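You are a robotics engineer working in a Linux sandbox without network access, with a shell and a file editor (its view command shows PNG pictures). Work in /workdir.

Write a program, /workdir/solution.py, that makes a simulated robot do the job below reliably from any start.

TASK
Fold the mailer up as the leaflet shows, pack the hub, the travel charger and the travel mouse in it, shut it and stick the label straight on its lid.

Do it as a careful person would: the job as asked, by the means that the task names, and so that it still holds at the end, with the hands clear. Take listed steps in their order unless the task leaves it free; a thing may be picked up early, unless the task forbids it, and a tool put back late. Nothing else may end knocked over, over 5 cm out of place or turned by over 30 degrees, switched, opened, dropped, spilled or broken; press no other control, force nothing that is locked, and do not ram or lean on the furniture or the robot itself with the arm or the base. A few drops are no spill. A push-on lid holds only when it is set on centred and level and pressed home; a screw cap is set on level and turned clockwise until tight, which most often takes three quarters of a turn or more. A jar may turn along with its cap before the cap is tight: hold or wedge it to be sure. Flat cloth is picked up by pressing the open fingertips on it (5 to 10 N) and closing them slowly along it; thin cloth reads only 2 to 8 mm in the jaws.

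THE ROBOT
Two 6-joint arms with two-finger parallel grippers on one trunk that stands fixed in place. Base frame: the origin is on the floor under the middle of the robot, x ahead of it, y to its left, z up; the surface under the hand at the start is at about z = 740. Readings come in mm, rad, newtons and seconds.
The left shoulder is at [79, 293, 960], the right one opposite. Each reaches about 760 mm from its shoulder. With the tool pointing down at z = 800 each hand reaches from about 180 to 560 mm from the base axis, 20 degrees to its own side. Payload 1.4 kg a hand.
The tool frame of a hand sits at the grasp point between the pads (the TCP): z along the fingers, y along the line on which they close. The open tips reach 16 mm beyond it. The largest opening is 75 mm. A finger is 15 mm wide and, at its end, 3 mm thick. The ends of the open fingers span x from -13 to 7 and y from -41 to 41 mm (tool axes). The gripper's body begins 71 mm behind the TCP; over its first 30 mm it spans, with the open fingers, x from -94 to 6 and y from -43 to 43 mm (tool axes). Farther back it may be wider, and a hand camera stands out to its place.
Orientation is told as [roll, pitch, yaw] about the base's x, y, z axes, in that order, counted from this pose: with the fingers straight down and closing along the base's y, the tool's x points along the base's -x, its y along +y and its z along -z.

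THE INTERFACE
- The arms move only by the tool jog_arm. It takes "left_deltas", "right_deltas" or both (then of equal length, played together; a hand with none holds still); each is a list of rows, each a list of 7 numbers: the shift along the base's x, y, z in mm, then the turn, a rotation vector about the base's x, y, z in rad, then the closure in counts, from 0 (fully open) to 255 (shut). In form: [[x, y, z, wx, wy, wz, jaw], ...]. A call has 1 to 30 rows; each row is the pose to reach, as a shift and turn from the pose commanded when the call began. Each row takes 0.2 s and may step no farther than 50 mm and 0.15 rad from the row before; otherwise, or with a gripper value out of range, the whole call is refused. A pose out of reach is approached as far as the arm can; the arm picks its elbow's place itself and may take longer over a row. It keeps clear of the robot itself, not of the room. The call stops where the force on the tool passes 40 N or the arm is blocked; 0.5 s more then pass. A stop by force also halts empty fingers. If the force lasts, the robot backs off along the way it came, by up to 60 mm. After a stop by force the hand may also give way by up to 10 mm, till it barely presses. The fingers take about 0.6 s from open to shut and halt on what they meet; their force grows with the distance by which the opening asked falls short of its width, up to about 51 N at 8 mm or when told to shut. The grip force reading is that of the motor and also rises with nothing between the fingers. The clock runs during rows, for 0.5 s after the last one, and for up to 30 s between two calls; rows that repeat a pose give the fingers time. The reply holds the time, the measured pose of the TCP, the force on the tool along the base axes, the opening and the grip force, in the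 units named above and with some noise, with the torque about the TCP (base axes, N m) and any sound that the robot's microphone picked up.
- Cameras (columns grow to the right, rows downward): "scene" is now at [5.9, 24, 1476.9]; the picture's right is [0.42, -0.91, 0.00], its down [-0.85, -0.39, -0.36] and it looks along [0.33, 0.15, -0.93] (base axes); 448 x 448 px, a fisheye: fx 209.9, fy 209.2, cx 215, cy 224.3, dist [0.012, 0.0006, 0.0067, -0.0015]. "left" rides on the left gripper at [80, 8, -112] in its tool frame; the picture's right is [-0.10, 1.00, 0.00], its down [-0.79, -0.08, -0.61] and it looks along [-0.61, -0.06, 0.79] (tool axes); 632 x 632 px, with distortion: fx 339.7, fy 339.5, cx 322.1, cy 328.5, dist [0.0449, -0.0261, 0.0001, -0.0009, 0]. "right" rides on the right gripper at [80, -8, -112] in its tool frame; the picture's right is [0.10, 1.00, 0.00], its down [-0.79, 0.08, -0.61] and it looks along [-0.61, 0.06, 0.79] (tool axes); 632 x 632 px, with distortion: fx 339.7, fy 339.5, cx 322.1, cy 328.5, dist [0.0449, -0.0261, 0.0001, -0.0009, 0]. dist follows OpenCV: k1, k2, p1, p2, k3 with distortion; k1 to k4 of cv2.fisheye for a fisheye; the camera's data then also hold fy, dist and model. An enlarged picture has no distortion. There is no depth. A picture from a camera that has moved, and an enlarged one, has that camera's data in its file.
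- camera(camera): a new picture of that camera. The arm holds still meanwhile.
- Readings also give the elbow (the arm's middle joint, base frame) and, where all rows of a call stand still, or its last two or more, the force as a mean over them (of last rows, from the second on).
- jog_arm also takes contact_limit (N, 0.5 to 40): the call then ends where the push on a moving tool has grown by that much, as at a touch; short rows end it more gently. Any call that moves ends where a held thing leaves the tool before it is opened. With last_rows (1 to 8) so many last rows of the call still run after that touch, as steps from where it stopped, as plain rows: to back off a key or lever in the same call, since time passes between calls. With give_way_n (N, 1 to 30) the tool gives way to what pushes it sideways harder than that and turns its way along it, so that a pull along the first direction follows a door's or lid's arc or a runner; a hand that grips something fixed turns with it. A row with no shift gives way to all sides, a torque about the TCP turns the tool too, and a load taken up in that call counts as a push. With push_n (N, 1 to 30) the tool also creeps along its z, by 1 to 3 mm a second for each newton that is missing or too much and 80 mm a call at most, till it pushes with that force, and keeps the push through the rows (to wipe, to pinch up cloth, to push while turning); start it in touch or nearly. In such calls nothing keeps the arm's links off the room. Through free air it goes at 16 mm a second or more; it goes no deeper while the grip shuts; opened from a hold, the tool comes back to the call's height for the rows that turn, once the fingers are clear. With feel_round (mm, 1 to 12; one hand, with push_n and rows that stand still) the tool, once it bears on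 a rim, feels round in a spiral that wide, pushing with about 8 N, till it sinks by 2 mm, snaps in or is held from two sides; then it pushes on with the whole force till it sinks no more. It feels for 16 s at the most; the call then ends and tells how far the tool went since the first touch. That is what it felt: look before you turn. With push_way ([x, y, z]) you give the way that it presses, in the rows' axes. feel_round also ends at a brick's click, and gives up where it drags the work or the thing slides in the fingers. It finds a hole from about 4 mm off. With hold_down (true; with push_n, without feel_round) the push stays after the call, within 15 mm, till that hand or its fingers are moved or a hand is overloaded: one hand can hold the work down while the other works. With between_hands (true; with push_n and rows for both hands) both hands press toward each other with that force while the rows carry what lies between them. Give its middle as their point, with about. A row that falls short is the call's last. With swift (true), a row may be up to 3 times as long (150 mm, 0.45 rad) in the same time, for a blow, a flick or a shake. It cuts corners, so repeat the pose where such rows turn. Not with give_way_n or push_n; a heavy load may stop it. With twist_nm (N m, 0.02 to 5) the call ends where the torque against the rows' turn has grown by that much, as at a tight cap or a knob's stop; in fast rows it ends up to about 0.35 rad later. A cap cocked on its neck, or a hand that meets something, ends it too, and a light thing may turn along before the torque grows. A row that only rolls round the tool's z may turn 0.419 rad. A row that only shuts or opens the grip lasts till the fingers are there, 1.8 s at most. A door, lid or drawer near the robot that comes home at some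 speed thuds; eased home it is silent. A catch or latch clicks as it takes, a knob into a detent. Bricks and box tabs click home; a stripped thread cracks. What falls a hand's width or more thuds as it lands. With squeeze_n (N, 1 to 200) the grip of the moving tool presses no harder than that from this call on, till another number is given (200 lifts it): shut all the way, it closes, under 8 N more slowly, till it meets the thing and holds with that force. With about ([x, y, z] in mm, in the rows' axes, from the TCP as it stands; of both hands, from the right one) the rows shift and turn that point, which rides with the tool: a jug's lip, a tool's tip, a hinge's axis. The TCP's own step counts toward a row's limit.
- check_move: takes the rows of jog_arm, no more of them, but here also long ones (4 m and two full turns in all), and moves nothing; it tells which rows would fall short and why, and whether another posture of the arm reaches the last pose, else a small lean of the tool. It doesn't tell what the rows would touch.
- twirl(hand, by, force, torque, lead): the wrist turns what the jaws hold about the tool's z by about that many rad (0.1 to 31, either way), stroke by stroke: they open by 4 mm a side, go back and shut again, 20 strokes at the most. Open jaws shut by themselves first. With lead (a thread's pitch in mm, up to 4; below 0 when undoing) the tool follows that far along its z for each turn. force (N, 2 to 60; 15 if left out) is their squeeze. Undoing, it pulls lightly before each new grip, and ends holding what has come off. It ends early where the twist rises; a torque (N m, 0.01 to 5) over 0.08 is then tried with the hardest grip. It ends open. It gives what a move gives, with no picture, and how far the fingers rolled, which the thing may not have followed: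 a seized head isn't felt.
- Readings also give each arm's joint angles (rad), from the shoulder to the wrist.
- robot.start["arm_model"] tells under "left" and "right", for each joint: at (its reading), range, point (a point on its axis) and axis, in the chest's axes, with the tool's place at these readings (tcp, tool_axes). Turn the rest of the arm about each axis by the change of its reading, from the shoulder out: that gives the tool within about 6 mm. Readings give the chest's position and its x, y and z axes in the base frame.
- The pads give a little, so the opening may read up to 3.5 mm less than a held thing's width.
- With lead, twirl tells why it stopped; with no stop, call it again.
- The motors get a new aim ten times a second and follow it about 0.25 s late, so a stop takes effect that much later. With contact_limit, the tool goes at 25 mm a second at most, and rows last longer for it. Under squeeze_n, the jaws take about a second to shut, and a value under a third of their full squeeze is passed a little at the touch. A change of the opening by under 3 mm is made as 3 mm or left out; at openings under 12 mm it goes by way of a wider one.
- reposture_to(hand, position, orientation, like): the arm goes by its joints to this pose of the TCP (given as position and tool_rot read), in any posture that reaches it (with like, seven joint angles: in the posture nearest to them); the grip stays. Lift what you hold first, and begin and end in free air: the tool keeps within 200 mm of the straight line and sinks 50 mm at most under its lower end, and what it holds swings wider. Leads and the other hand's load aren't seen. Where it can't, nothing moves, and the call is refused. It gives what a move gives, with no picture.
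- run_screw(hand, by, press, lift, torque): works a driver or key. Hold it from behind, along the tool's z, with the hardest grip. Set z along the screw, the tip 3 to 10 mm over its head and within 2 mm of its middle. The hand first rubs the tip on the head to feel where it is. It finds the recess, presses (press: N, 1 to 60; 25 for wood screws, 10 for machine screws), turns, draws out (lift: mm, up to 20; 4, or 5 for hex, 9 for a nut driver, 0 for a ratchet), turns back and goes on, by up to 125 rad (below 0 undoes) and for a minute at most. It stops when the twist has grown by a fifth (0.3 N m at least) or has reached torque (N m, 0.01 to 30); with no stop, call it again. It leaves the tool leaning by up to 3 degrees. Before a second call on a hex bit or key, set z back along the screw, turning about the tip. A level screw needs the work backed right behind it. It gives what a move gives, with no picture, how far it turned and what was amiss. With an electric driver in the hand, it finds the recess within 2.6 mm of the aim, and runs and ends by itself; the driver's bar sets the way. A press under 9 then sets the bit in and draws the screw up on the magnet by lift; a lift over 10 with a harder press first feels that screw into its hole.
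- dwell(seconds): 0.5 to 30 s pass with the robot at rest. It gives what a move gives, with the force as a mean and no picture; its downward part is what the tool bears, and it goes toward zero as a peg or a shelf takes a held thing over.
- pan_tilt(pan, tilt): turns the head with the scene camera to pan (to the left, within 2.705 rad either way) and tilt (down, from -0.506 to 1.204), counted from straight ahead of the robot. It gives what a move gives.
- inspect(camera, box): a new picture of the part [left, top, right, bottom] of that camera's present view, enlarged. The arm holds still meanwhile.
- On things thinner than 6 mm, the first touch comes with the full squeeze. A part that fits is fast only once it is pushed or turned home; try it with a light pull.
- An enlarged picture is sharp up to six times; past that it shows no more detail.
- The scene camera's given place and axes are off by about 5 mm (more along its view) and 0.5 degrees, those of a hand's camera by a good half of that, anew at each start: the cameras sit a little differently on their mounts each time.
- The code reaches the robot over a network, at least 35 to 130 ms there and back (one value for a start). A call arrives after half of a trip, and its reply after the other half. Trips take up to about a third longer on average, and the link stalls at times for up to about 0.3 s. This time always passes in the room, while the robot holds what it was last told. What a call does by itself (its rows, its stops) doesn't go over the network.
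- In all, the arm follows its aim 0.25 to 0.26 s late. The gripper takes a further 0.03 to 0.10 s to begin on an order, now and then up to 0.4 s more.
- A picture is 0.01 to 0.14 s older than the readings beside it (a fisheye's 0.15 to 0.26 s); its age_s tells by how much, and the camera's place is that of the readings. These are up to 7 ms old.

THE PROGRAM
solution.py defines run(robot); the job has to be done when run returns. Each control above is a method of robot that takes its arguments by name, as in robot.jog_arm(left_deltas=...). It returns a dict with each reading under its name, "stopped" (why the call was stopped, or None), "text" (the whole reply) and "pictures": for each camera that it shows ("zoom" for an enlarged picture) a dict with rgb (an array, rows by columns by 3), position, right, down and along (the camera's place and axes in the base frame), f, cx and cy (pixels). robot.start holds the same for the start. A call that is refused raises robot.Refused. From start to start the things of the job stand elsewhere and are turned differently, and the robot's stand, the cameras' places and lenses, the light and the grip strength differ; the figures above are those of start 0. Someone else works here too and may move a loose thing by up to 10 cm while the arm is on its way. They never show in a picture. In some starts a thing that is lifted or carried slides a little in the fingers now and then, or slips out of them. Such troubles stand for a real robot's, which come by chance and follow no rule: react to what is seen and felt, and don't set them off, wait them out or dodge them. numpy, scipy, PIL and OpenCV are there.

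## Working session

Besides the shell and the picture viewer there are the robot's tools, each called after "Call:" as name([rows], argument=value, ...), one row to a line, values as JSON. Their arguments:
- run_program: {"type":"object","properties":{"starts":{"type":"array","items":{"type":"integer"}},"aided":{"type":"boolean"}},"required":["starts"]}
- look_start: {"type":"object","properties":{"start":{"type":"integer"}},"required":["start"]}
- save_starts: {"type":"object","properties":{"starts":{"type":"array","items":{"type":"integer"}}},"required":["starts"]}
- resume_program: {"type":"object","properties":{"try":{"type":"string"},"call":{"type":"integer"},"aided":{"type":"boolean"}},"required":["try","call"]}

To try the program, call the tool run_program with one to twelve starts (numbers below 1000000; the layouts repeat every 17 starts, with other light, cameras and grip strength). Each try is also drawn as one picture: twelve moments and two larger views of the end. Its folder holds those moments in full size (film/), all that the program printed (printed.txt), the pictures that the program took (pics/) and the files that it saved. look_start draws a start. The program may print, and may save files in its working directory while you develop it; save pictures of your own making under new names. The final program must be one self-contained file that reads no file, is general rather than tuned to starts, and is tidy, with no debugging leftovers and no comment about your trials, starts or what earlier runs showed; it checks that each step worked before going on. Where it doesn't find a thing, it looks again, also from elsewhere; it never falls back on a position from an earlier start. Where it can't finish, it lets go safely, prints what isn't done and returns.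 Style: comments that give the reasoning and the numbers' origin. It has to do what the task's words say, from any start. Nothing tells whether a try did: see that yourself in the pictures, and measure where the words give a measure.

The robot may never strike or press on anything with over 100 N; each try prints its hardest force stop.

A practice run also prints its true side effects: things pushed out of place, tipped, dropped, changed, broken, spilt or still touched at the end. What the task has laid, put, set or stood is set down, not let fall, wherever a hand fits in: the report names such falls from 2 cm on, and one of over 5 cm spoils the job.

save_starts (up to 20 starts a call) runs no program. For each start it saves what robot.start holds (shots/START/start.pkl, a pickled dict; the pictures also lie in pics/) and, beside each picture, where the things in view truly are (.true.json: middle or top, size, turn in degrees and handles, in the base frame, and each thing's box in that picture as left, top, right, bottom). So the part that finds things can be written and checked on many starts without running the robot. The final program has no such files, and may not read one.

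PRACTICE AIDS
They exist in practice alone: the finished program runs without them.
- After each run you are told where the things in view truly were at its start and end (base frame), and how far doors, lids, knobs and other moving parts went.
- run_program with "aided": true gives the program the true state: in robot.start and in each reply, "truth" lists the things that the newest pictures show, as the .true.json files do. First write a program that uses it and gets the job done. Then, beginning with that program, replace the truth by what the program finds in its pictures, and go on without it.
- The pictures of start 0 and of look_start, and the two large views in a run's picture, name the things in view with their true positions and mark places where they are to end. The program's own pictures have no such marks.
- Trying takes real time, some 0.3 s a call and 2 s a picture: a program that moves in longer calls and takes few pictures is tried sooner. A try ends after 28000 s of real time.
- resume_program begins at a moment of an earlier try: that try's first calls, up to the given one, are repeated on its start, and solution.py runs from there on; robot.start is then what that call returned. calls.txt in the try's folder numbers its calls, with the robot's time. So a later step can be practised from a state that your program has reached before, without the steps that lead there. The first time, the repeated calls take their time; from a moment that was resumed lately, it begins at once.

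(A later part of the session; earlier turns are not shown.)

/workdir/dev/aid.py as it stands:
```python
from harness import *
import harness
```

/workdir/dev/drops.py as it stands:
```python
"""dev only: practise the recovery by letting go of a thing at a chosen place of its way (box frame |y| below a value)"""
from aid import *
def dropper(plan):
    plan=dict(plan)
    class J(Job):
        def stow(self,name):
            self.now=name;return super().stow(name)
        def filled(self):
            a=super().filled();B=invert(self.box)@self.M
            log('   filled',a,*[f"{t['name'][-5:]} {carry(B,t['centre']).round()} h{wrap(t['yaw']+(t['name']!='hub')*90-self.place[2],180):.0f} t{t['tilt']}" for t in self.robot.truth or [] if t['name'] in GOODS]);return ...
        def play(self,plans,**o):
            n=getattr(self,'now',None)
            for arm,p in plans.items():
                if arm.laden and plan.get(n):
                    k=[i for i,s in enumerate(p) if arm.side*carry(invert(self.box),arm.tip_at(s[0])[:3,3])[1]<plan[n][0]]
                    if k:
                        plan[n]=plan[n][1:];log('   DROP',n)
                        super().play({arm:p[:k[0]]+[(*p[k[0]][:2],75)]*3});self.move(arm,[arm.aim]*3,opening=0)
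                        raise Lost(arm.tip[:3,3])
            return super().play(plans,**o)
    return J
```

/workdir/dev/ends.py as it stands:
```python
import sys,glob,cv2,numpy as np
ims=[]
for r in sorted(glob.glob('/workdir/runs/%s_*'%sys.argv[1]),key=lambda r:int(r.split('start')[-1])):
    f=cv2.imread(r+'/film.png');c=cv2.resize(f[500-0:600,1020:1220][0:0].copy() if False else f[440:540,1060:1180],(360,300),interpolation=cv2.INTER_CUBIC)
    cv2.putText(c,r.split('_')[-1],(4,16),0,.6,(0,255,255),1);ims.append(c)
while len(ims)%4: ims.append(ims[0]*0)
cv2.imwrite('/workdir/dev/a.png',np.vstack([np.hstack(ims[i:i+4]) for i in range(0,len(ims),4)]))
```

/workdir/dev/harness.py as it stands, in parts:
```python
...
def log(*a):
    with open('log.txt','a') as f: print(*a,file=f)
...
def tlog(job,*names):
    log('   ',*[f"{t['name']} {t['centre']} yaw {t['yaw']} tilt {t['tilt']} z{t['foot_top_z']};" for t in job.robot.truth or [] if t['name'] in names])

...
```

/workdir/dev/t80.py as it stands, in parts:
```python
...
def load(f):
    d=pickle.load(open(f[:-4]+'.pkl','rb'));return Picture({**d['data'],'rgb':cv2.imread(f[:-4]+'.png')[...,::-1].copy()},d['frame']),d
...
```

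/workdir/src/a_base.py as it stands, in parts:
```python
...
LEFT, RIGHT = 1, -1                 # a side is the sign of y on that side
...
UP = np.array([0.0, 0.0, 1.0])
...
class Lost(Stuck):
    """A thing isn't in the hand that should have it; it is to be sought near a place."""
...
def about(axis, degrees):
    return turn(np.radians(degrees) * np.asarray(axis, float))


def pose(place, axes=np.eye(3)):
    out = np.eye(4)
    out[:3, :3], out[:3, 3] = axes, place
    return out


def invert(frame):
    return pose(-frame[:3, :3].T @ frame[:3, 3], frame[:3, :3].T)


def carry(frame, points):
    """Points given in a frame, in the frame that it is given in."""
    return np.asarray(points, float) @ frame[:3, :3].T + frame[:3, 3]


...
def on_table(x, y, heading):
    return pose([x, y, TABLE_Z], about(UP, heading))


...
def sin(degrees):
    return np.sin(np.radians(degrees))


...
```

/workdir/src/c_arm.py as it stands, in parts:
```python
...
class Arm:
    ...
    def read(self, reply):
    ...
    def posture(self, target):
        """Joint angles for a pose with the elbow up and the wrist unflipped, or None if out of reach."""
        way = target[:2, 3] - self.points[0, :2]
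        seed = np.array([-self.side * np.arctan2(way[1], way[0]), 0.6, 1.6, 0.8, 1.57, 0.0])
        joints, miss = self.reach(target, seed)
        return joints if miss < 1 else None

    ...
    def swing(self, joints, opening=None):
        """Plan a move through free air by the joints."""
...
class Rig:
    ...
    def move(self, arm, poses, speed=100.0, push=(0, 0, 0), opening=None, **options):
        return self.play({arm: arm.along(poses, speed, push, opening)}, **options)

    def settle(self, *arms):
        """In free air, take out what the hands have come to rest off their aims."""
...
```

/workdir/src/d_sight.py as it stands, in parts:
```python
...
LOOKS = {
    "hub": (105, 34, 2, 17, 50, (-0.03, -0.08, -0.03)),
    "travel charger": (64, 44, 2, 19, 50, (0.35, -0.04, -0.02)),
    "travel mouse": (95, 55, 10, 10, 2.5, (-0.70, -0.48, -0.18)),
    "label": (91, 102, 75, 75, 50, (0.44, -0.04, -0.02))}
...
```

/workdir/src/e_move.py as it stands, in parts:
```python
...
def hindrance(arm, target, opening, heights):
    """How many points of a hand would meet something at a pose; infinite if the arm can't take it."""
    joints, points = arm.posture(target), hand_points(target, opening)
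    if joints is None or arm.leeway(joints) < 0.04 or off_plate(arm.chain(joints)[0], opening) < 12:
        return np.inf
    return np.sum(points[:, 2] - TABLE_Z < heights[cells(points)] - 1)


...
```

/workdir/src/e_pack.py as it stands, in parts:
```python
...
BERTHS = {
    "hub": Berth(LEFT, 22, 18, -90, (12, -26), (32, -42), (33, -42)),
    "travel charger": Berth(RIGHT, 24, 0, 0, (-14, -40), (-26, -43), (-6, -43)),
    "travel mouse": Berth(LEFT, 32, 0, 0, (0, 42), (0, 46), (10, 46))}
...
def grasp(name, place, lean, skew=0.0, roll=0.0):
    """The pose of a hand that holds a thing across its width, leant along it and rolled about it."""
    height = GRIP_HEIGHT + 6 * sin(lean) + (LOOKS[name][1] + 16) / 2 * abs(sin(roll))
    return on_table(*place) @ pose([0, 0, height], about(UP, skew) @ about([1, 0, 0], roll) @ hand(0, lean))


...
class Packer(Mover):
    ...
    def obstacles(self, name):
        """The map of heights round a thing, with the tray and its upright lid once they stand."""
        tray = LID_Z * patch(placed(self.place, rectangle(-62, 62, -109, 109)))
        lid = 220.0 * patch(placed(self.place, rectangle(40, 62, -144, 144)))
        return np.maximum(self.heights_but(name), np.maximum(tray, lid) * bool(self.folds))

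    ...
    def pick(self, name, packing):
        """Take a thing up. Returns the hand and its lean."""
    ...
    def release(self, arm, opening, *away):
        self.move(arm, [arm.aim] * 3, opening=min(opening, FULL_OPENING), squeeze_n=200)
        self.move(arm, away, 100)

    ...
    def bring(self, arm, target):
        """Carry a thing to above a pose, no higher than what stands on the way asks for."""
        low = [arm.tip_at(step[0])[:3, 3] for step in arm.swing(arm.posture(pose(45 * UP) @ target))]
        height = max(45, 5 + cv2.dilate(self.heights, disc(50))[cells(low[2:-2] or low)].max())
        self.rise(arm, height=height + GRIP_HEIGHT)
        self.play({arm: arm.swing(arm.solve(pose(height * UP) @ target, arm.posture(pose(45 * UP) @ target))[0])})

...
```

View /workdir/dev/a.png

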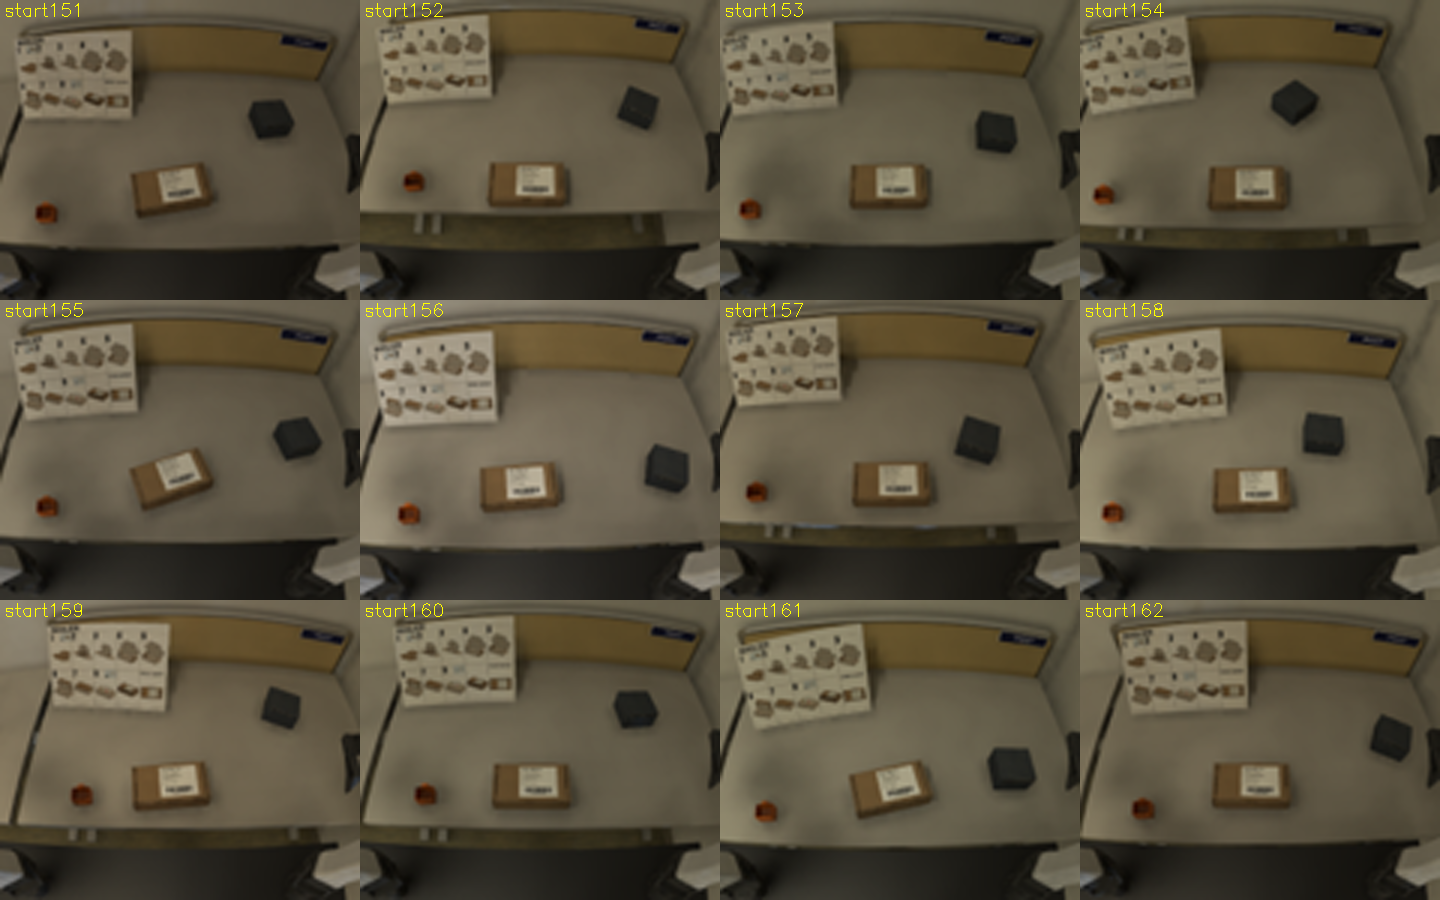

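```bash
cd /workdir && grep -n -i -E "stop|reach" runs/122_start155/calls.txt | cut -c1-220 | head -20; sed -n 1,5p runs/122_start155/calls.txt | cut -c1-200; ls runs/122_start155/pics | tail -60 | tr '\n' ' '
```

```text
1 0.8 s reposture_to
2 1.7 s reposture_to
3 4.6 s jog_arm
4 6.0 s pan_tilt
5 7.1 s dwell
635_zoom.json 635_zoom.png 639_left.json 639_left.png 647_zoom.json 647_zoom.png 659_zoom.json 659_zoom.png 660_zoom.json 660_zoom.png 666_zoom.json 666_zoom.png 670_zoom.json 670_zoom.png 673_zoom.json 673_zoom.png 687_zoom.json 687_zoom.png 693_zoom.json 693_zoom.png 713_zoom.json 713_zoom.png 714_zoom.json 714_zoom.png 733_zoom.json 733_zoom.png 737_left.json 737_left.png 739_zoom.json 739_zoom.png 740_zoom.json 740_zoom.png 742_zoom.json 742_zoom.png 743_zoom.json 743_zoom.png 744_zoom.json 744_zoom.png 745_zoom.json 745_zoom.png 746_zoom.json 746_zoom.png 747_zoom.json 747_zoom.png 748_zoom.json 748_zoom.png 749_zoom.json 749_zoom.png 776_zoom.json 776_zoom.png 785_right.json 785_right.png 796_left.json 796_left.png 799_left.json 799_left.png 828_zoom.json 828_zoom.png 829_zoom.json 829_zoom.png 
```

```bash
cd /workdir && cat runs/122_start155/pics/660_zoom.json | head -c 600; echo; cat > dev/trays.py <<'EOF'
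"""dev only: the last picture of the open tray in each start of an unaided run"""
import sys,glob,json,cv2,numpy as np
ims=[]
for r in sorted(glob.glob('/workdir/runs/%s_*'%sys.argv[1]),key=lambda r:int(r.split('start')[-1])):
    fs=sorted(glob.glob(r+'/pics/*_zoom.json'),key=lambda f:int(f.split('/')[-1].split('_')[0]))
    n=[int(f.split('/')[-1].split('_')[0]) for f in fs];F=[json.load(open(f)) for f in fs];F=[d.get('f',d.get('fx')) for d in F]
    if len(sys.argv)>2: print(r,[(a,int(b)) for a,b in zip(n,F)][-45:]);break
EOF
python dev/trays.py 122 v
```

```text
{"position": [18.6, -0.1, 1482.9], "right": [-0.0003, -1.0, 0.0], "down": [-0.8916, 0.0003, -0.4528], "along": [0.4528, -0.0002, -0.8916], "f": 1671.2, "cx": 183.6, "cy": 234.5, "age_s": 0.208}
/workdir/runs/122_start151 [(355, 568), (371, 609), (409, 623), (414, 628), (417, 624), (453, 704), (457, 704), (461, 691), (491, 818), (496, 823), (500, 831), (504, 829), (505, 1671), (516, 829), (527, 829), (528, 1671), (530, 838), (531, 1671), (543, 838), (556, 838), (557, 1671), (559, 837), (560, 1671), (571, 837), (583, 837), (584, 1671), (589, 828), (592, 831), (606, 948), (612, 948), (631, 1012), (632, 1671), (650, 1029), (656, 1029), (657, 1097), (659, 808), (660, 902), (661, 902), (662, 800), (663, 893), (664, 1011), (665, 1014), (666, 887), (722, 1029), (723, 1097)]
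```

```bash
cd /workdir && cat > dev/trays.py <<'EOF'
"""dev only: the last picture of the open tray in each start of an unaided run -> dev/a.png"""
import sys,glob,json,cv2,numpy as np
ims=[]
for r in sorted(glob.glob('/workdir/runs/%s_*'%sys.argv[1]),key=lambda r:int(r.split('start')[-1])):
    fs=sorted(glob.glob(r+'/pics/*_zoom.json'),key=lambda f:int(f.split('/')[-1].split('_')[0]))
    n=[int(f.split('/')[-1].split('_')[0]) for f in fs];F=[json.load(open(f))['f'] for f in fs]
    big=[i for i in range(1,len(F)) if F[i]>1500 and n[i]-n[i-1]==1 and F[i-1]<920]
    print(r[-8:],len(big),[n[i] for i in big])
    if not big: continue
    c=cv2.resize(cv2.imread(fs[big[-1]][:-4]+'png'),(360,360));cv2.putText(c,r.split('_')[-1],(4,16),0,.6,(0,255,255),1);ims.append(c[30*0:300])
while len(ims)%4: ims.append(ims[0]*0)
cv2.imwrite('/workdir/dev/a.png',np.vstack([np.hstack(ims[i:i+4]) for i in range(0,len(ims),4)]))
EOF
python dev/trays.py 122
```

```text
start151 6 [505, 528, 531, 557, 560, 584]
start152 6 [357, 381, 384, 408, 411, 435]
start153 6 [398, 424, 427, 451, 454, 480]
start154 6 [396, 421, 424, 448, 451, 476]
start155 6 [581, 605, 608, 632, 635, 660]
start156 6 [510, 534, 537, 563, 566, 592]
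start157 7 [343, 368, 371, 393, 444, 447, 472]
start158 7 [481, 505, 508, 533, 536, 549, 584]
start159 6 [410, 435, 438, 461, 464, 489]
start160 6 [380, 407, 410, 436, 439, 463]
start161 6 [505, 530, 533, 559, 562, 586]
start162 6 [430, 455, 458, 483, 486, 509]
```

View /workdir/dev/a.png

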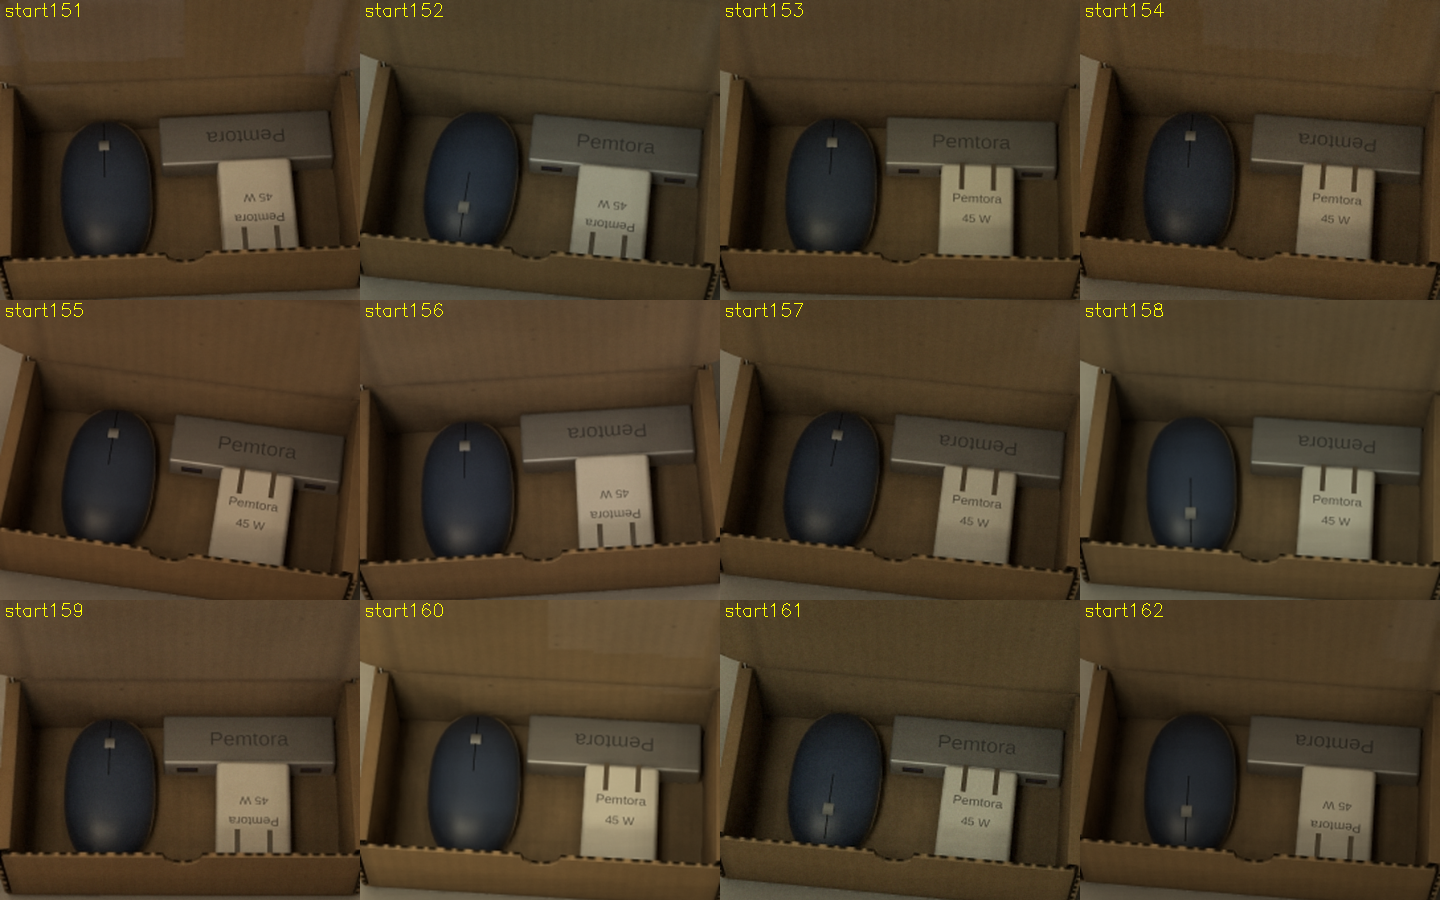

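```bash
cd /workdir; sed -n 1,110p src/d_sight.py
```

```text
# ---------------------------------------------------------------- the things on the table

# Length, width, heights of the rim that faces the camera and of the far one, and how square the
# outline is (2 would be an ellipse); then light and the two tints over those of the table.
LOOKS = {
    "hub": (105, 34, 2, 17, 50, (-0.03, -0.08, -0.03)),
    "travel charger": (64, 44, 2, 19, 50, (0.35, -0.04, -0.02)),
    "travel mouse": (95, 55, 10, 10, 2.5, (-0.70, -0.48, -0.18)),
    "label": (91, 102, 75, 75, 50, (0.44, -0.04, -0.02))}
# Length, width and height of a thing that has fallen and stands on a narrow face.
ON_EDGE = {"hub": [(105, 17, 34)], "travel charger": [(64, 22, 44), (44, 22, 64)], "travel mouse": []}
FEEDER = rectangle(-46, 98, -60, 60)        # with the label on it, from the label's middle
GOODS = ("hub", "travel charger", "travel mouse")
GOODS_HEIGHT = 23.0
LOW, TALL = 45.0, 82.0              # heights allowed for a small thing that has to stay, and for a large one
SURE, LIKELY = 0.35, 0.22           # a thing in plain view has a likeness of 0.4 to 0.7
HAND_LENIENCE = 1.6                 # a hand shades what its camera sees, so colours vary this much more


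def looks(name):
    """How a thing looks lying flat, and then on each of its narrow faces."""
    return [LOOKS[name]] + [(length, width, 2, height - 2, *LOOKS[name][4:]) for length, width, height in ON_EDGE[name]]


def footprint(name, place, margin=0.0):
    x, y = np.array(LOOKS[name][:2]) / 2 + margin
    return placed(place, rectangle(-x, x, -y, y))


def colours(picture, blur=0.8):
    logs = picture.logs(blur)
    return np.dstack([logs[..., 1], tints(logs)])


def disc(radius):
    return cv2.getStructuringElement(cv2.MORPH_ELLIPSE, (2 * int(radius / CELL) + 1,) * 2)


def cells(points):
    """The indices of the table's map for points."""
    at = ((np.asarray(points)[..., :2] - [MAP_X[0], MAP_Y[0]]) / CELL).round().astype(int)
    return tuple(np.moveaxis(at.clip(0, [len(MAP_X) - 1, len(MAP_Y) - 1]), -1, 0))


def patch(corners):
    """The cells of the map within a polygon."""
    return cv2.fillPoly(np.zeros((len(MAP_X), len(MAP_Y)), np.uint8), [np.int32(np.c_[cells(corners)[::-1]])], 1)


def placed(places, points):
    """Points (x, y) of a thing, for each of many places (x, y, heading) of it."""
    places = np.asarray(places, float)[..., None, :]
    x, y, c, s = *np.transpose(points)[:2], cos(places[..., 2]), sin(places[..., 2])
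    return np.stack([places[..., 0] + c * x - s * y, places[..., 1] + s * x + c * y], -1)


def likeness(picture, image, look, spread, places, probe):
    """From 0 to 1 for each place: has it the thing's colour, with a step within probe mm of all four sides?"""
    length, width, low, high, power, colour = look

    def at(points, z):
        flat = placed(places, points)
        return np.nan_to_num(picture.sample(image, np.dstack([flat, TABLE_Z + z + 0 * flat[..., 0]])), nan=9)
    t = np.linspace(-0.8, 0.8, 8)
    bulge = (1 - abs(t) ** power) ** (1 / power)
    rim = np.r_[np.c_[bulge, t], np.c_[-bulge, t], np.c_[t, bulge], np.c_[t, -bulge]] * [length / 2, width / 2]
    out = np.repeat([(1, 0), (-1, 0), (0, 1), (0, -1)], 8, 0)
    facing = np.sum((picture.frame[:2, 3] - placed(places, rim)) * placed(places * [0, 0, 1], out), -1) > 0
    outmost, sides = np.where(facing, low, high), 0
    for z, share in ((outmost, 0.6), (high, 0.4)):
        step = (at(rim + probe * out, z) - at(rim - probe * out, z)).clip(-1, 1)
        step /= np.linalg.norm(step, axis=-1, keepdims=True) + (0.3 if low > 50 else 0.12)
        # Along a true side the steps are alike, so they are averaged with their signs.
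        sides += share * np.linalg.norm(step.reshape(-1, 8, 4, 3).mean(2), axis=-1)
    inside = at(np.r_[0.35 * rim[::4], 0.75 * rim[1::3]], high)
    off = np.sum(((inside - colour) / spread) ** 2, -1)
    near, far = at(rim + 10 * out, outmost), at(rim + 16 * out, outmost)
    # Behind the label lies the black top of its feeder; round the goods the ground is plain.
    setting = far[:, :8, 0] < -0.5 if low > 50 else np.linalg.norm(near - far, axis=-1) < 0.2
    return sides.prod(1) ** 0.125 * np.exp(-off ** 2).mean(1) * setting.mean(1)


def find_thing(picture, ground, look, spots, lenience=1.0):
    """The best likeness of a thing at or near the spots (x, y) in a picture, and its place."""
    image = (colours(picture) - ground).astype(np.float32)
    spread = lenience * ([0.3, 0.15, 0.07] + np.abs(look[5]) / 4)
    # Only spots of its colour are tried, and only those with an edge in every direction.
    rough = cv2.morphologyEx(image[..., 0], cv2.MORPH_GRADIENT, np.ones((5, 5)))
    tops = np.c_[spots, np.full(len(spots), TABLE_Z + look[3])][:, None]
    tops = tops[np.all(abs(picture.sample(cv2.blur(image, (9, 9)), tops)[:, 0] - look[5]) < spread, -1)]
    rays = np.arange(12, look[0] * 0.75, 2)[:, None] * [[[cos(a), sin(a), 0]] for a in range(0, 360, 60)]
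    edged = picture.sample(rough, tops[:, None] + rays).max(-1) > 0.05
    spots = tops[edged.sum(1) >= 5, 0, :2]
    best = (0.0, None)
    if not len(spots):
        return best
    places = np.array([np.c_[spots, np.full(len(spots), heading)] for heading in range(-90, 90, 9)])
    scores = np.concatenate([likeness(picture, image, look, spread, row, 4.0) for row in places])
    around = np.mgrid[-2:3, -2:3, -2:3].reshape(3, -1).T
    for place in places.reshape(-1, 3)[np.argsort(-scores)[:4]]:
        for step, probe in ((2.5, 2.5), (1.0, 1.5), (0.4, 1.2)):
            scores = likeness(picture, image, look, spread, place + step * around, probe)
            place = place + step * around[scores.argmax()]
        if scores.max() > best[0]:
            best = (scores.max(), place)
    return best
```

```bash
cd /workdir && sed -n 120,304p src/c_arm.py
```

```text
                    break
                slopes[held] = 0
            if abs(step).max() < 2e-5:
                break
            joints = joints + step * min(1, 0.4 / abs(step).max())
            if limited:
                joints = np.clip(joints, self.low, self.high)
        return joints, np.linalg.norm(miss)

    def reach(self, target, joints):
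        """The same for a move: where the pose lies a little past a joint's limit, at least its place is kept."""
        joints, miss = self.solve(target, joints)
        if miss > 1 and self.give:
            near = self.solve(target, joints, lever=15.0)[0]
            far, wide = apart(target, self.tip_at(near))
            if wide < self.give:
                return near, far
        return joints, miss

    def posture(self, target):
        """Joint angles for a pose with the elbow up and the wrist unflipped, or None if out of reach."""
        way = target[:2, 3] - self.points[0, :2]
        seed = np.array([-self.side * np.arctan2(way[1], way[0]), 0.6, 1.6, 0.8, 1.57, 0.0])
        joints, miss = self.reach(target, seed)
        return joints if miss < 1 else None

    def leeway(self, joints):
        """How far the joint nearest to a limit is from it. The last of the elbow's stretch gives little reach."""
        return np.minimum((joints - self.low) * [1, 1, 0.2, 1, 1, 1], self.high - joints).min()

    def asked(self, joints, push):
        """The pose to command so that the soft joints press with that force where they are stopped."""
        tool, points, ways = self.chain(joints)
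        torques = np.cross(ways, (tool @ TIP)[:3, 3] - points) @ push / 1000
        return pose(self.trim) @ self.chain(np.clip(joints + torques / STIFFNESS, self.low, self.high))[0]

    def row(self, to, opening):
        """The row of jog_arm for a pose of the TCP and an opening."""
        swing = turn_vector(to[:3, :3] @ self.command[:3, :3].T)
        return np.r_[(to - self.command)[:3, 3], swing, np.clip(255 * (1 - opening / FULL_OPENING), 0, 255)].tolist()

    # A plan is a list of steps (joints, push, opening), one for each 0.2 s.

    def along(self, poses, speed=100.0, push=(0, 0, 0), opening=None):
        """Plan straight lines through the poses at a speed (mm/s); push and opening may be one for each."""
        pushes = np.broadcast_to(np.asarray(push, float), (len(poses), 3))
        openings = np.broadcast_to(self.opening if opening is None else opening, len(poses))
        plan, joints, last = [], self.goal, (self.aim, self.push, self.opening)
        for now in zip(poses, pushes, openings):
            far, wide = apart(last[0], now[0])
            # A push grows by 3 N a step at most, so that it doesn't come as a blow.
            count = int(np.ceil(max(max(far, 200 * wide) / (0.2 * speed), np.linalg.norm(now[1] - last[1]) / 3, 1)))
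            for share in np.arange(1, count + 1) / count:
                joints, miss = self.reach(blend(last[0], now[0], share), joints)
                if miss > 6:
                    raise Stuck(f"the {self.name} hand can't reach {np.round(now[0][:3, 3])}")
                plan.append((joints, last[1] + share * (now[1] - last[1]), last[2] + share * (now[2] - last[2])))
            last = now
        return plan

    def swing(self, joints, opening=None):
        """Plan a move through free air by the joints."""
        if joints is None:
            raise Stuck(f"a place is out of the {self.name} hand's reach")
        count = int(np.ceil(abs(joints - self.goal).max() / 0.12)) + 1
        opening = self.opening if opening is None else opening
        return [(self.goal + (joints - self.goal) * i / count, np.zeros(3), opening) for i in range(1, count + 1)]


def shorten(steps):
    """Divide steps {arm: (pose, opening)} so that none is longer than a row may be: 50 mm and 0.15 rad."""
    out, last = [], {arm: arm.command for arm in steps[0]}
    for step in steps:
        parts = int(max(max(np.divide(apart(last[arm], step[arm][0]), (48, 0.145))) for arm in step)) + 1
        out += [{arm: (blend(last[arm], to, (k + 1) / parts), opening) for arm, (to, opening) in step.items()}
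                for k in range(parts)]
        last = {arm: step[arm][0] for arm in step}
    return out


def harmless(stopped, heard):
    """Whether a move may go on, given why its last call was stopped and the text of all its calls."""
    if not stopped:
        # A push is asked for as a pose beyond the work, so it may fall a little short without harm.
        misses = [float(miss) for miss in re.findall(r"short by ([\d.]+) mm", heard)]
        return len(misses) < 20 and max(misses, default=0) < 25
    if "left the tool" in stopped:      # card that gives way between the jaws is taken for a dropped thing
        return heard.count("left the tool") < 9
    # Card that lands on its edge makes the force peak for a moment. What is truly in the way stops the hand again.
    return "passed its limit" in stopped and heard.count("passed its limit") < 2


class Rig:
    """The robot, with the errors of its arms and cameras taken out."""

    def __init__(self, robot):
        self.robot = robot
        self.arms = {side: Arm(robot.start, side) for side in SIDES}
        self.reply = robot.start
        self.head = None                # the head camera's whole picture; the head then stays put

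    def note(self, reply):
        self.reply = reply
        for arm in self.arms.values():
            arm.read(reply)
        return reply

    def anchor(self, arm):
        """Command the pose that the arm is in, as rows count from the command. Returns what was heard meanwhile."""
        turned = Rotation.from_matrix(arm.reading[:3, :3] @ STRAIGHT_DOWN).as_euler("xyz")
        arm.command = arm.reading
        try:
            return self.note(self.robot.reposture_to(hand=arm.name, position=arm.command[:3, 3].tolist(),
                                                     orientation=turned.tolist(),
                                                     like=self.reply[arm.name + "_joint angles"]))["text"]
        except self.robot.Refused:
            return ""                   # the reading is within a millimetre or two of the command

    def play(self, plans, **options):
        """Run the plans {arm: plan} together. Returns what was heard meanwhile."""
        plans = {arm: plans.get(arm, [(arm.goal, arm.push, arm.opening)]) for arm in self.arms.values()}
        steps = [{} for _ in range(max(len(plan) for plan in plans.values()))]
        carrying = [arm for arm, plan in plans.items() if arm.laden and plan[-1][2] == 0]
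        for arm, plan in plans.items():
            for i, step in enumerate(steps):
                joints, arm.push, arm.opening = plan[min(i, len(plan) - 1)]
                arm.slack, arm.goal = np.clip(arm.slack + joints - arm.goal, -PLAY, PLAY), joints
                step[arm] = arm.asked(joints, arm.push), arm.opening
        heard = ""
        while steps:
            steps = shorten(steps)
            reply = self.note(self.robot.jog_arm(
                **{arm.name + "_deltas": [arm.row(*step[arm]) for step in steps[:30]] for arm in plans}, **options))
            heard, stopped = heard + reply["text"], reply["stopped"]
            # A call ends with the row in which it is stopped or falls short.
            row = re.search(r"(?:stopped in|as the arm can:) row (\d+)", reply["text"])
            done = int(row[1]) if row else len(steps[:30])
            for arm in plans:
                arm.command = steps[done - 1][arm][0]
                if stopped or arm.name + " hand out of reach" in reply["text"]:
                    heard += self.anchor(arm)
            emptied = [arm for arm in carrying if "left the tool" in heard and not arm.laden]
            if emptied or not harmless(stopped, heard):
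                for arm in plans:
                    arm.goal, arm.push = arm.joints.copy(), np.zeros(3)
                if emptied:
                    raise Lost(emptied[0].tip[:3, 3])
                raise Stuck(f"a move ended early ({(stopped or 'out of reach').split(' (the')[0]})")
            steps = steps[done - bool(stopped):]
        return heard

    def move(self, arm, poses, speed=100.0, push=(0, 0, 0), opening=None, **options):
        return self.play({arm: arm.along(poses, speed, push, opening)}, **options)

    def settle(self, *arms):
        """In free air, take out what the hands have come to rest off their aims."""
        for _ in range(2):
            off = {arm: arm.aim[:3, 3] - arm.tip[:3, 3] for arm in arms}
            arms = [arm for arm in arms if np.linalg.norm(off[arm]) > 1.2]
            for arm in arms:
                arm.trim = np.clip(arm.trim + 0.8 * off[arm], -12, 12)
            if arms:
                self.play({arm: arm.along([arm.aim]) * 2 for arm in arms})

    def rest(self, seconds=0.5):
        self.note(self.robot.dwell(seconds=seconds))

    def aim_head(self, pan=0.0, tilt=1.1):
        self.note(self.robot.pan_tilt(pan=pan, tilt=tilt))
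        self.rest()
        self.head = Picture(self.robot.camera(camera="scene")["pictures"]["scene"])

    def look(self, points):
        """An enlarged picture from the head that takes in the points."""
        at = self.head.pixels(points).reshape(-1, 2)
        size = self.head.rgb.shape[0]
        half = min(max(np.ptp(at, axis=0).max() / 2 + 2, 20), size / 2)
        middle = np.clip((at.min(0) + at.max(0)) / 2, half, size - half)
        box = [int(v) for v in np.r_[middle - half, middle + half].round()]
        return Picture(self.robot.inspect(camera="scene", box=box)["pictures"]["zoom"], self.head.frame)

    def look_from(self, arm):
        data = self.robot.camera(camera=arm.name)["pictures"][arm.name]
        return Picture(data, arm.tip @ arm.camera_seat())
```

```bash
cd /workdir && cat >> dev/drops.py <<'EOF'

def edger(plan):
    """stand a thing on its edge at (x, |y|, heading) of the box frame, as if it had fallen there"""
    plan={k:list(v) for k,v in plan.items()}
    class J(dropper({})):
        def regain(self,name,near):
            super().regain(name,near);tlog(self,name,'mailer')
        def stow(self,name):
            if not plan.get(name): return super().stow(name)
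            x,y,h,roll=plan[name].pop(0);arm,lean=self.pick(name,True)
            p=carry(self.box,[x,arm.side*y,0]);place=np.r_[p[:2],self.place[2]+h]
            self.bring(arm,grasp(name,place,lean))
            t=pose(6*UP)@grasp(name,place,lean,0,roll)
            self.play({arm:arm.swing(arm.posture(pose(30*UP)@t))})
            self.move(arm,[t],50);self.release(arm,LOOKS[name][1]+10,t@pose([0,0,-70]));log('   EDGED',name)
            raise Lost(p)
    return J
EOF
cat > dev/t84.py <<'EOF'
import sys;sys.path.insert(0,'/workdir/dev')
from harness import *
job,n=pickle.load(open(glob.glob('/workdir/ck/117_start143_341_*')[0],'rb'));print(job.place,job.things,job.stage,job.stations.rest)
for name,side in(('hub',LEFT),('travel charger',RIGHT)):
    arm=job.arms[side]
    for h in(-135,-90,-45,0,45,90,135):
        o=[]
        for roll in(70,-70):
            p=carry(job.box,[0,side*230,0]);t=pose(6*UP)@grasp(name,np.r_[p[:2],h],BERTHS[name].lean,0,roll)
            o.append((arm.posture(t) is not None,round(hindrance(arm,t,50,job.obstacles(name)),1),round(hindrance(arm,t@pose([0,0,-70]),50,job.obstacles(name)),1)))
        print(name,h,o)
EOF
python dev/t84.py
```

```text
[356.5  -9.5  -0.4] {'label': array([ 624.1, -370.6,    3.3]), 'travel mouse': array([568. , 214.5, -41.9]), 'travel charger': array([ 301.9, -414.1,  -53. ]), 'hub': array([512. , 326.4,   3.6])} 7 [355. -10.   0.]
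hub -135 [(True, inf, inf), (False, inf, inf)]
hub -90 [(True, inf, inf), (False, inf, inf)]
hub -45 [(True, inf, inf), (True, inf, inf)]
hub 0 [(True, np.int64(12), inf), (True, np.int64(16), np.int64(7))]
hub 45 [(True, inf, inf), (True, inf, inf)]
hub 90 [(False, inf, inf), (True, inf, inf)]
hub 135 [(False, inf, inf), (False, inf, inf)]
travel charger -135 [(False, inf, inf), (False, inf, inf)]
travel charger -90 [(True, inf, inf), (False, inf, inf)]
travel charger -45 [(True, inf, inf), (True, inf, inf)]
travel charger 0 [(True, np.int64(0), np.int64(0)), (True, np.int64(8), inf)]
travel charger 45 [(True, inf, inf), (True, inf, inf)]
travel charger 90 [(False, inf, inf), (False, inf, inf)]
travel charger 135 [(False, inf, inf), (True, inf, inf)]
```

```bash
cd /workdir && cat > dev/t84.py <<'EOF'
import sys;sys.path.insert(0,'/workdir/dev')
from harness import *
job,n=pickle.load(open(glob.glob('/workdir/ck/117_start143_341_*')[0],'rb'))
name,side='hub',LEFT;arm=job.arms[side];R=[];H=job.obstacles(name)
for x in(-40,0,40,80):
  for y in (200,230,260,300):
    for h in(-20,0,20,40):
        for roll in(70,-70):
            p=carry(job.box,[x,side*y,0]);t=pose(6*UP)@grasp(name,np.r_[p[:2],h],BERTHS[name].lean,0,roll)
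            R.append((hindrance(arm,t,50,H)+hindrance(arm,t@pose([0,0,-70]),50,H),x,y,h,roll))
print(sorted(R)[:8])
EOF
python dev/t84.py; grep -n "def hindrance" -A22 src/*.py | cut -d- -f3- | cut -c1-140
```

```text
[(np.int64(0), 40, 200, -20, -70), (np.int64(0), 40, 230, -20, -70), (np.int64(0), 40, 300, -20, 70), (np.int64(0), 40, 300, 0, -70), (np.int64(0), 80, 260, 0, -70), (np.int64(0), 80, 300, 0, -70), (np.int64(0), 80, 300, 20, -70), (np.int64(1), 80, 200, -20, -70)]
src/e_move.py:50:def hindrance(arm, target, opening, heights):
    """How many points of a hand would meet something at a pose; infinite if the arm can't take it."""
    joints, points = arm.posture(target), hand_points(target, opening)
    if joints is None or arm.leeway(joints) < 0.04 or off_plate(arm.chain(joints)[0], opening) < 12:
        return np.inf
    return np.sum(points[:, 2] - TABLE_Z < heights[cells(points)] - 1)


class Mover(Bench):
    """Moving the hands round the mailer, choosing places for it and dragging it there."""

    def in_room(self, vectors):
        """Shifts or forces that are given along the mailer's axes, along the robot's."""
        return np.asarray(vectors, float) @ self.box[:3, :3].T

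    def spot(self, place, axes, point=(0, 0, 0)):
        """The pose of a hand that has a point of its own at a place; place and axes in the mailer's frame."""
        return self.box @ pose(np.asarray(place, float) - axes @ point, axes)

    def lag(self, arm):
        """What a hand lacks to its aim, in the mailer's frame."""
        return (arm.aim - arm.tip)[:3, 3] @ self.box[:3, :3]
```

```bash
cd /workdir && cat > solution.py <<'EOF'
import sys;sys.path.insert(0,'/workdir/dev')
from drops import *
TRIES[0]=3
@safe
def run(robot): go(robot,upto=8,snap={'put'},cls=edger({'hub':[(40,230,-20,-70)],'travel charger':[(0,230,0,70)]}))
EOF
```

```text
(no output)
```

Call:
resume_program(try="117_start143", call=341, aided=true)

```text
start 143: the program ran to its end; ended at 771 s after 192 calls; force stops 0; side effects: none; picture: runs/123_start143/film.png
truly, at the start (base frame, mm): mailer middle [358.0, -92.0, 741.0], turned -104.0 degrees; hub middle [520.0, 311.0, 748.0], turned -163.0 degrees; mailer inside top [362.0, -93.0, 743.0], turned -104.0 degrees; travel charger middle [306.0, -412.0, 751.0], turned -144.0 degrees; travel mouse middle [523.0, 188.0, 752.0], turned -72.0 degrees; label middle [630.0, -369.0, 815.0], turned -87.0 degrees; mailer left front ear middle [307.0, 50.0, 741.0], turned to -0.0 degrees (shut 90.0, open 0.0); mailer right back ear middle [409.0, -233.0, 741.0], turned to 0.0 degrees (shut 90.0, open 0.0); mailer right outer wall middle [326.0, -220.0, 741.0], turned to -0.0 degrees (shut 90.0, open 0.0); mailer right wall top middle [318.0, -250.0, 741.0], turned to 0.0 degrees (shut 90.0, open 0.0); mailer left wall top middle [398.0, 67.0, 741.0], turned to 0.0 degrees (shut 90.0, open 0.0); mailer left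 inner wall middle [406.0, 98.0, 741.0], turned to 0.0 degrees (shut 90.0, open 0.0); mailer left outer wall middle [390.0, 36.0, 741.0], turned to -0.0 degrees (shut 90.0, open 0.0); mailer right inner wall middle [311.0, -281.0, 741.0], turned to 0.0 degrees (shut 90.0, open 0.0); mailer back wall middle [441.0, -112.0, 741.0], turned to -0.0 degrees (shut 90.0, open 0.0); mailer right lid wing middle [495.0, -242.0, 741.0], turned to 0.0 degrees (shut 90.0, open 0.0)
truly, at the end (base frame, mm): mailer middle [373.0, -6.0, 741.0], turned -92.0 degrees; hub middle [409.0, -49.0, 751.0], turned 88.0 degrees; mailer inside top [377.0, -6.0, 743.0], turned -92.0 degrees; travel charger middle [360.0, -51.0, 754.0], turned -92.0 degrees; travel mouse middle [576.0, 217.0, 752.0], turned -139.0 degrees; label middle [630.0, -369.0, 815.0], turned -87.0 degrees; orange clip caddy middle [340.0, 300.0, 759.0], turned -84.0 degrees; mailer right lid wing middle [422.0, -120.0, 854.0], turned to -1.1 degrees (shut 90.0, open 0.0); mailer left lid wing middle [428.0, 105.0, 854.0], turned to -1.1 degrees (shut 90.0, open 0.0); mailer right wall top middle [370.0, -106.0, 799.0], turned to 80.1 degrees (shut 90.0, open 0.0); mailer right front ear middle [338.0, -105.0, 769.0], turned to 89.5 degrees (shut 90.0, open 0.0); mailer left wall top middle [375.0, 94.0, 799.0], turned to 80.2 degrees (shut 90.0, open 0.0); mailer right outer wall middle [370.0, -109.0, 770.0], turned to 89.6 degrees (shut 90.0, open 0.0); mailer right inner wall middle [370.0, -102.0, 772.0], turned to 99.1 degrees (shut 90.0, open 0.0); mailer left front ear middle [344.0, 95.0, 769.0], turned to 89.5 degrees (shut 90.0, open 0.0); mailer left outer wall middle [376.0, 97.0, 770.0], turned to 89.6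 degrees (shut 90.0, open 0.0)
truly, parts that move: mailer left front ear turns from 90 (shut) to 0 (open) degrees: -0 at the start, -0 to 89.5 on the way, 89.5 at the end; mailer right back ear turns from 90 (shut) to 0 (open) degrees: 0 at the start, 0 to 89.5 on the way, 89.5 at the end; mailer right outer wall turns from 90 (shut) to 0 (open) degrees: -0 at the start, -0 to 89.6 on the way, 89.6 at the end; mailer right wall top turns from 90 (shut) to 0 (open) degrees: 0 at the start, 0 to 80.1 on the way, 80.1 at the end; mailer left wall top turns from 90 (shut) to 0 (open) degrees: 0 at the start, 0 to 80.2 on the way, 80.2 at the end; mailer left inner wall turns from 90 (shut) to 0 (open) degrees: 0 at the start, 0 to 98.9 on the way, 98.9 at the end; mailer left outer wall turns from 90 (shut) to 0 (open) degrees: -0 at the start, -0 to 89.6 on the way, 89.6 at the end; mailer right inner wall turns from 90 (shut) to 0 (open) degrees: 0 at the start, 0 to 99.1 on the way, 99.1 at the end
Trying again, as a move ended early (out of reach).
```

```bash
cd /workdir && grep -v survey runs/123_start143/log.txt | sed -E 's/ (B|F|L[A-Za-z]+|R[A-Za-z]+|lid|tuck)[=~]-?[0-9]+//g' | cut -c1-250
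```

```text
RESUMED /workdir/ck/117_start143_341_t552.4.pkl 552.4
--- 7 packing the hub [341] t=552.4
   filled 0 hub [154. 338.   8.] h4 t0 arger [ -55. -404.   11.] h-54 t0 mouse [213. 226.  12.] h-49 t0
[348] sight hub 0.54 [1.  3.8 0.8] err[0.6 2.5 0.4]
[352] gripped: box 361,-7,741 h0 | l off [-0.4 -0.3 -0.8] F [-2  0  1] g33.7
   EDGED hub
   filled 0 hub [ 37. 211.   8.] h-12 t0 arger [ -55. -404.   11.] h-54 t0 mouse [213. 226.  12.] h-49 t0
[368] note edge (0.46,[392.8 199.6 -11.5]) (0.39,[386.  189.5 -10.6])
    mailer [361.0, -7.0, 741.0] yaw -90.0 tilt 0 z[740.0, 743.0]; hub [400.0, 203.0, 748.0] yaw 168.0 tilt 0 z[740.0, 757.0];
[373] sight hub 0.50 [1.  4.  1.9] err[-0.6  1.9  2.4]
[377] gripped: box 361,-7,741 h0 | l off [1.  0.4 0.4] F [0 0 0] g33.7
[386] put: box 361,-7,741 h0 | l off [ 0.8 -0.6 -1.8] F [ 1  1 -2] g49.5
[396] seek hub (0.56,[392.4 208.   23.4]) err[-1.  -0.7  0.4]
[399] sight hub 0.60 [ 1.   1.6 -0.3] err[0.  0.9 0.1]
[403] gripped: box 361,-7,741 h0 | l off [ 0.8  1.  -0.4] F [-1  0  0] g33.7
[408] over: box 361,-7,741 h0 | l off [0.7 0.1 0. ] F [-2  3  0] g33.7
[412] down: box 362,-9,743 h0 TILT 2 | l off [-0.4  0.   0.1] F [-2  1  1] g33.7
   filled 3604 hub [ 30. -41.  11.] h90 t0 arger [ -50. -406.   11.] h-52 t0 mouse [200. 232.  12.] h-47 t0
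CHECKPOINT packing the hub 123_start143 419
--- 8 packing the travel charger [419] t=651.9
   filled 3436 hub [ 30. -41.  11.] h90 t0 arger [ -49. -406.   11.] h-52 t0 mouse [201. 232.  12.] h-47 t0
[427] sight travel charger 0.73 [ 0.  -1.5 -0.5] err[ 1.5 -2.3  0.5]
[431] gripped: box 367,-7,741 h-2 | r off [ 0.7 -0.5  0.1] F [0 0 0] g43.8
   EDGED travel charger
   # 441 right hand out of reach, approached as far as the arm can: row 3 (row 3: the arm would meet the robot's body; short by 19.0 mm and 0.0 rad)
   # 443 right hand out of reach, approached as far as the arm can: row 1 (row 1: the arm would meet the robot's body; short by 29.0 mm and 0.017 rad)
[447] trouble a move ended early (out of reach): box 367,-7,741 h-2 | l off [-0.1  0.2 -0.2] F [ 0 -1 -2] g74.6 | r off [ 0.   0.1 -0.2] F [0 0 0] g67.8
   # 451 right hand out of reach, approached as far as the arm can: row 1 (row 1: the arm would meet the robot's body; short by 11.0 mm and 0.0 rad)
   # 453 right hand out of reach, approached as far as the arm can: row 1 (row 1: the arm would meet the robot's body; short by 27.0 mm and 0.0 rad)
   filled 3432 hub [ 30. -41.  11.] h90 t0 arger [   8. -203.   11.] h-30 t0 mouse [201. 232.  12.] h-47 t0
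[463] sight travel charger 0.10 [19.  -0.6 59.9] err[ -43.5 -203.3   38.6]
   filled 3436 hub [ 30. -41.  11.] h90 t0 arger [   8. -203.   11.] h-30 t0 mouse [201. 232.  12.] h-47 t0
[472] note edge (0.00,None) (0.00,None) (0.00,None)
[481] seek travel charger (0.74,[ 365.1 -213.   -32. ]) err[ 0.7 -0.7 -0. ]
    mailer [367.0, -7.0, 741.0] yaw -92.0 tilt 0 z[740.0, 743.0]; travel charger [370.0, -211.0, 751.0] yaw -122.0 tilt 0 z[740.0, 762.0];
[485] sight travel charger 0.76 [ 0.5 -0.6  0.4] err[ 1.2 -1.3  0.4]
[489] gripped: box 367,-7,741 h-2 | r off [-0.6 -0.4 -1. ] F [0 0 1] g43.8
[498] put: box 367,-7,741 h-2 | r off [-0.8 -1.1 -2.3] F [ 0  0 -2] g59.6
[508] seek travel charger (0.74,[ 357.5 -225.4  -26. ]) err[ 0.1 -0.1 -0. ]
[512] sight travel charger 0.71 [0.9 0.4 0.5] err[1.  0.3 0.5]
[516] gripped: box 367,-7,741 h-2 | r off [ 0.7  0.6 -0.1] F [0 0 0] g43.8
[522] over: box 367,-7,741 h-2 | r off [ 0.4  0.4 -0.1] F [ 1  1 -1] g43.8
[526] down: box 372,-6,741 h-2 | r off [ 1.3  0.1 -0.3] F [-4 -1  2] g43.8
   filled 5680 hub [ 36. -41.  11.] h89 t0 arger [-13. -44.  14.] h-1 t0 mouse [196. 229.  12.] h-48 t0
CHECKPOINT packing the travel charger 123_start143 533
```

```bash
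cd /workdir && python - <<'EOF'
s=open('dev/drops.py').read()
a=s.index("            x,y,h,roll=plan[name].pop(0)")
s=s[:a]+'''            x,y,h,roll=plan[name].pop(0);G=grasp.__globals__;high=LOOKS[name][3]-5.0
            G['GRIP_HEIGHT']=high-6*sin(BERTHS[name].lean)
            try: arm,lean=self.pick(name,True);g=invert(on_table(0,0,0))@grasp(name,(0,0,0),lean)
            finally: G['GRIP_HEIGHT']=3.0
            p=carry(self.box,[x,arm.side*y,0]);place=np.r_[p[:2],self.place[2]+h]
            self.bring(arm,grasp(name,place,lean))
            t=on_table(*place)@pose([0,0,1.5+LOOKS[name][1]/2*abs(sin(roll))],about([1,0,0],roll))@g
            self.play({arm:arm.swing(arm.posture(pose(30*UP)@t))});self.settle(arm)
            self.move(arm,[t],30);self.move(arm,[arm.aim]*3,opening=LOOKS[name][1]+5,squeeze_n=200);self.move(arm,[t@pose([0,0,-15])],15);self.move(arm,[pose(30*UP)@t@pose([0,0,-50])],80);log('   EDGED',name)
            raise Lost(p)
    return J
'''
open('dev/drops.py','w').write(s)
EOF
cat > solution.py <<'EOF'
import sys;sys.path.insert(0,'/workdir/dev')
from drops import *
TRIES[0]=3
@safe
def run(robot): go(robot,upto=8,snap={'put'},cls=edger({'hub':[(40,230,-20,-73)],'travel charger':[(40,230,0,73)]}))
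EOF
```

```text
(no output)
```

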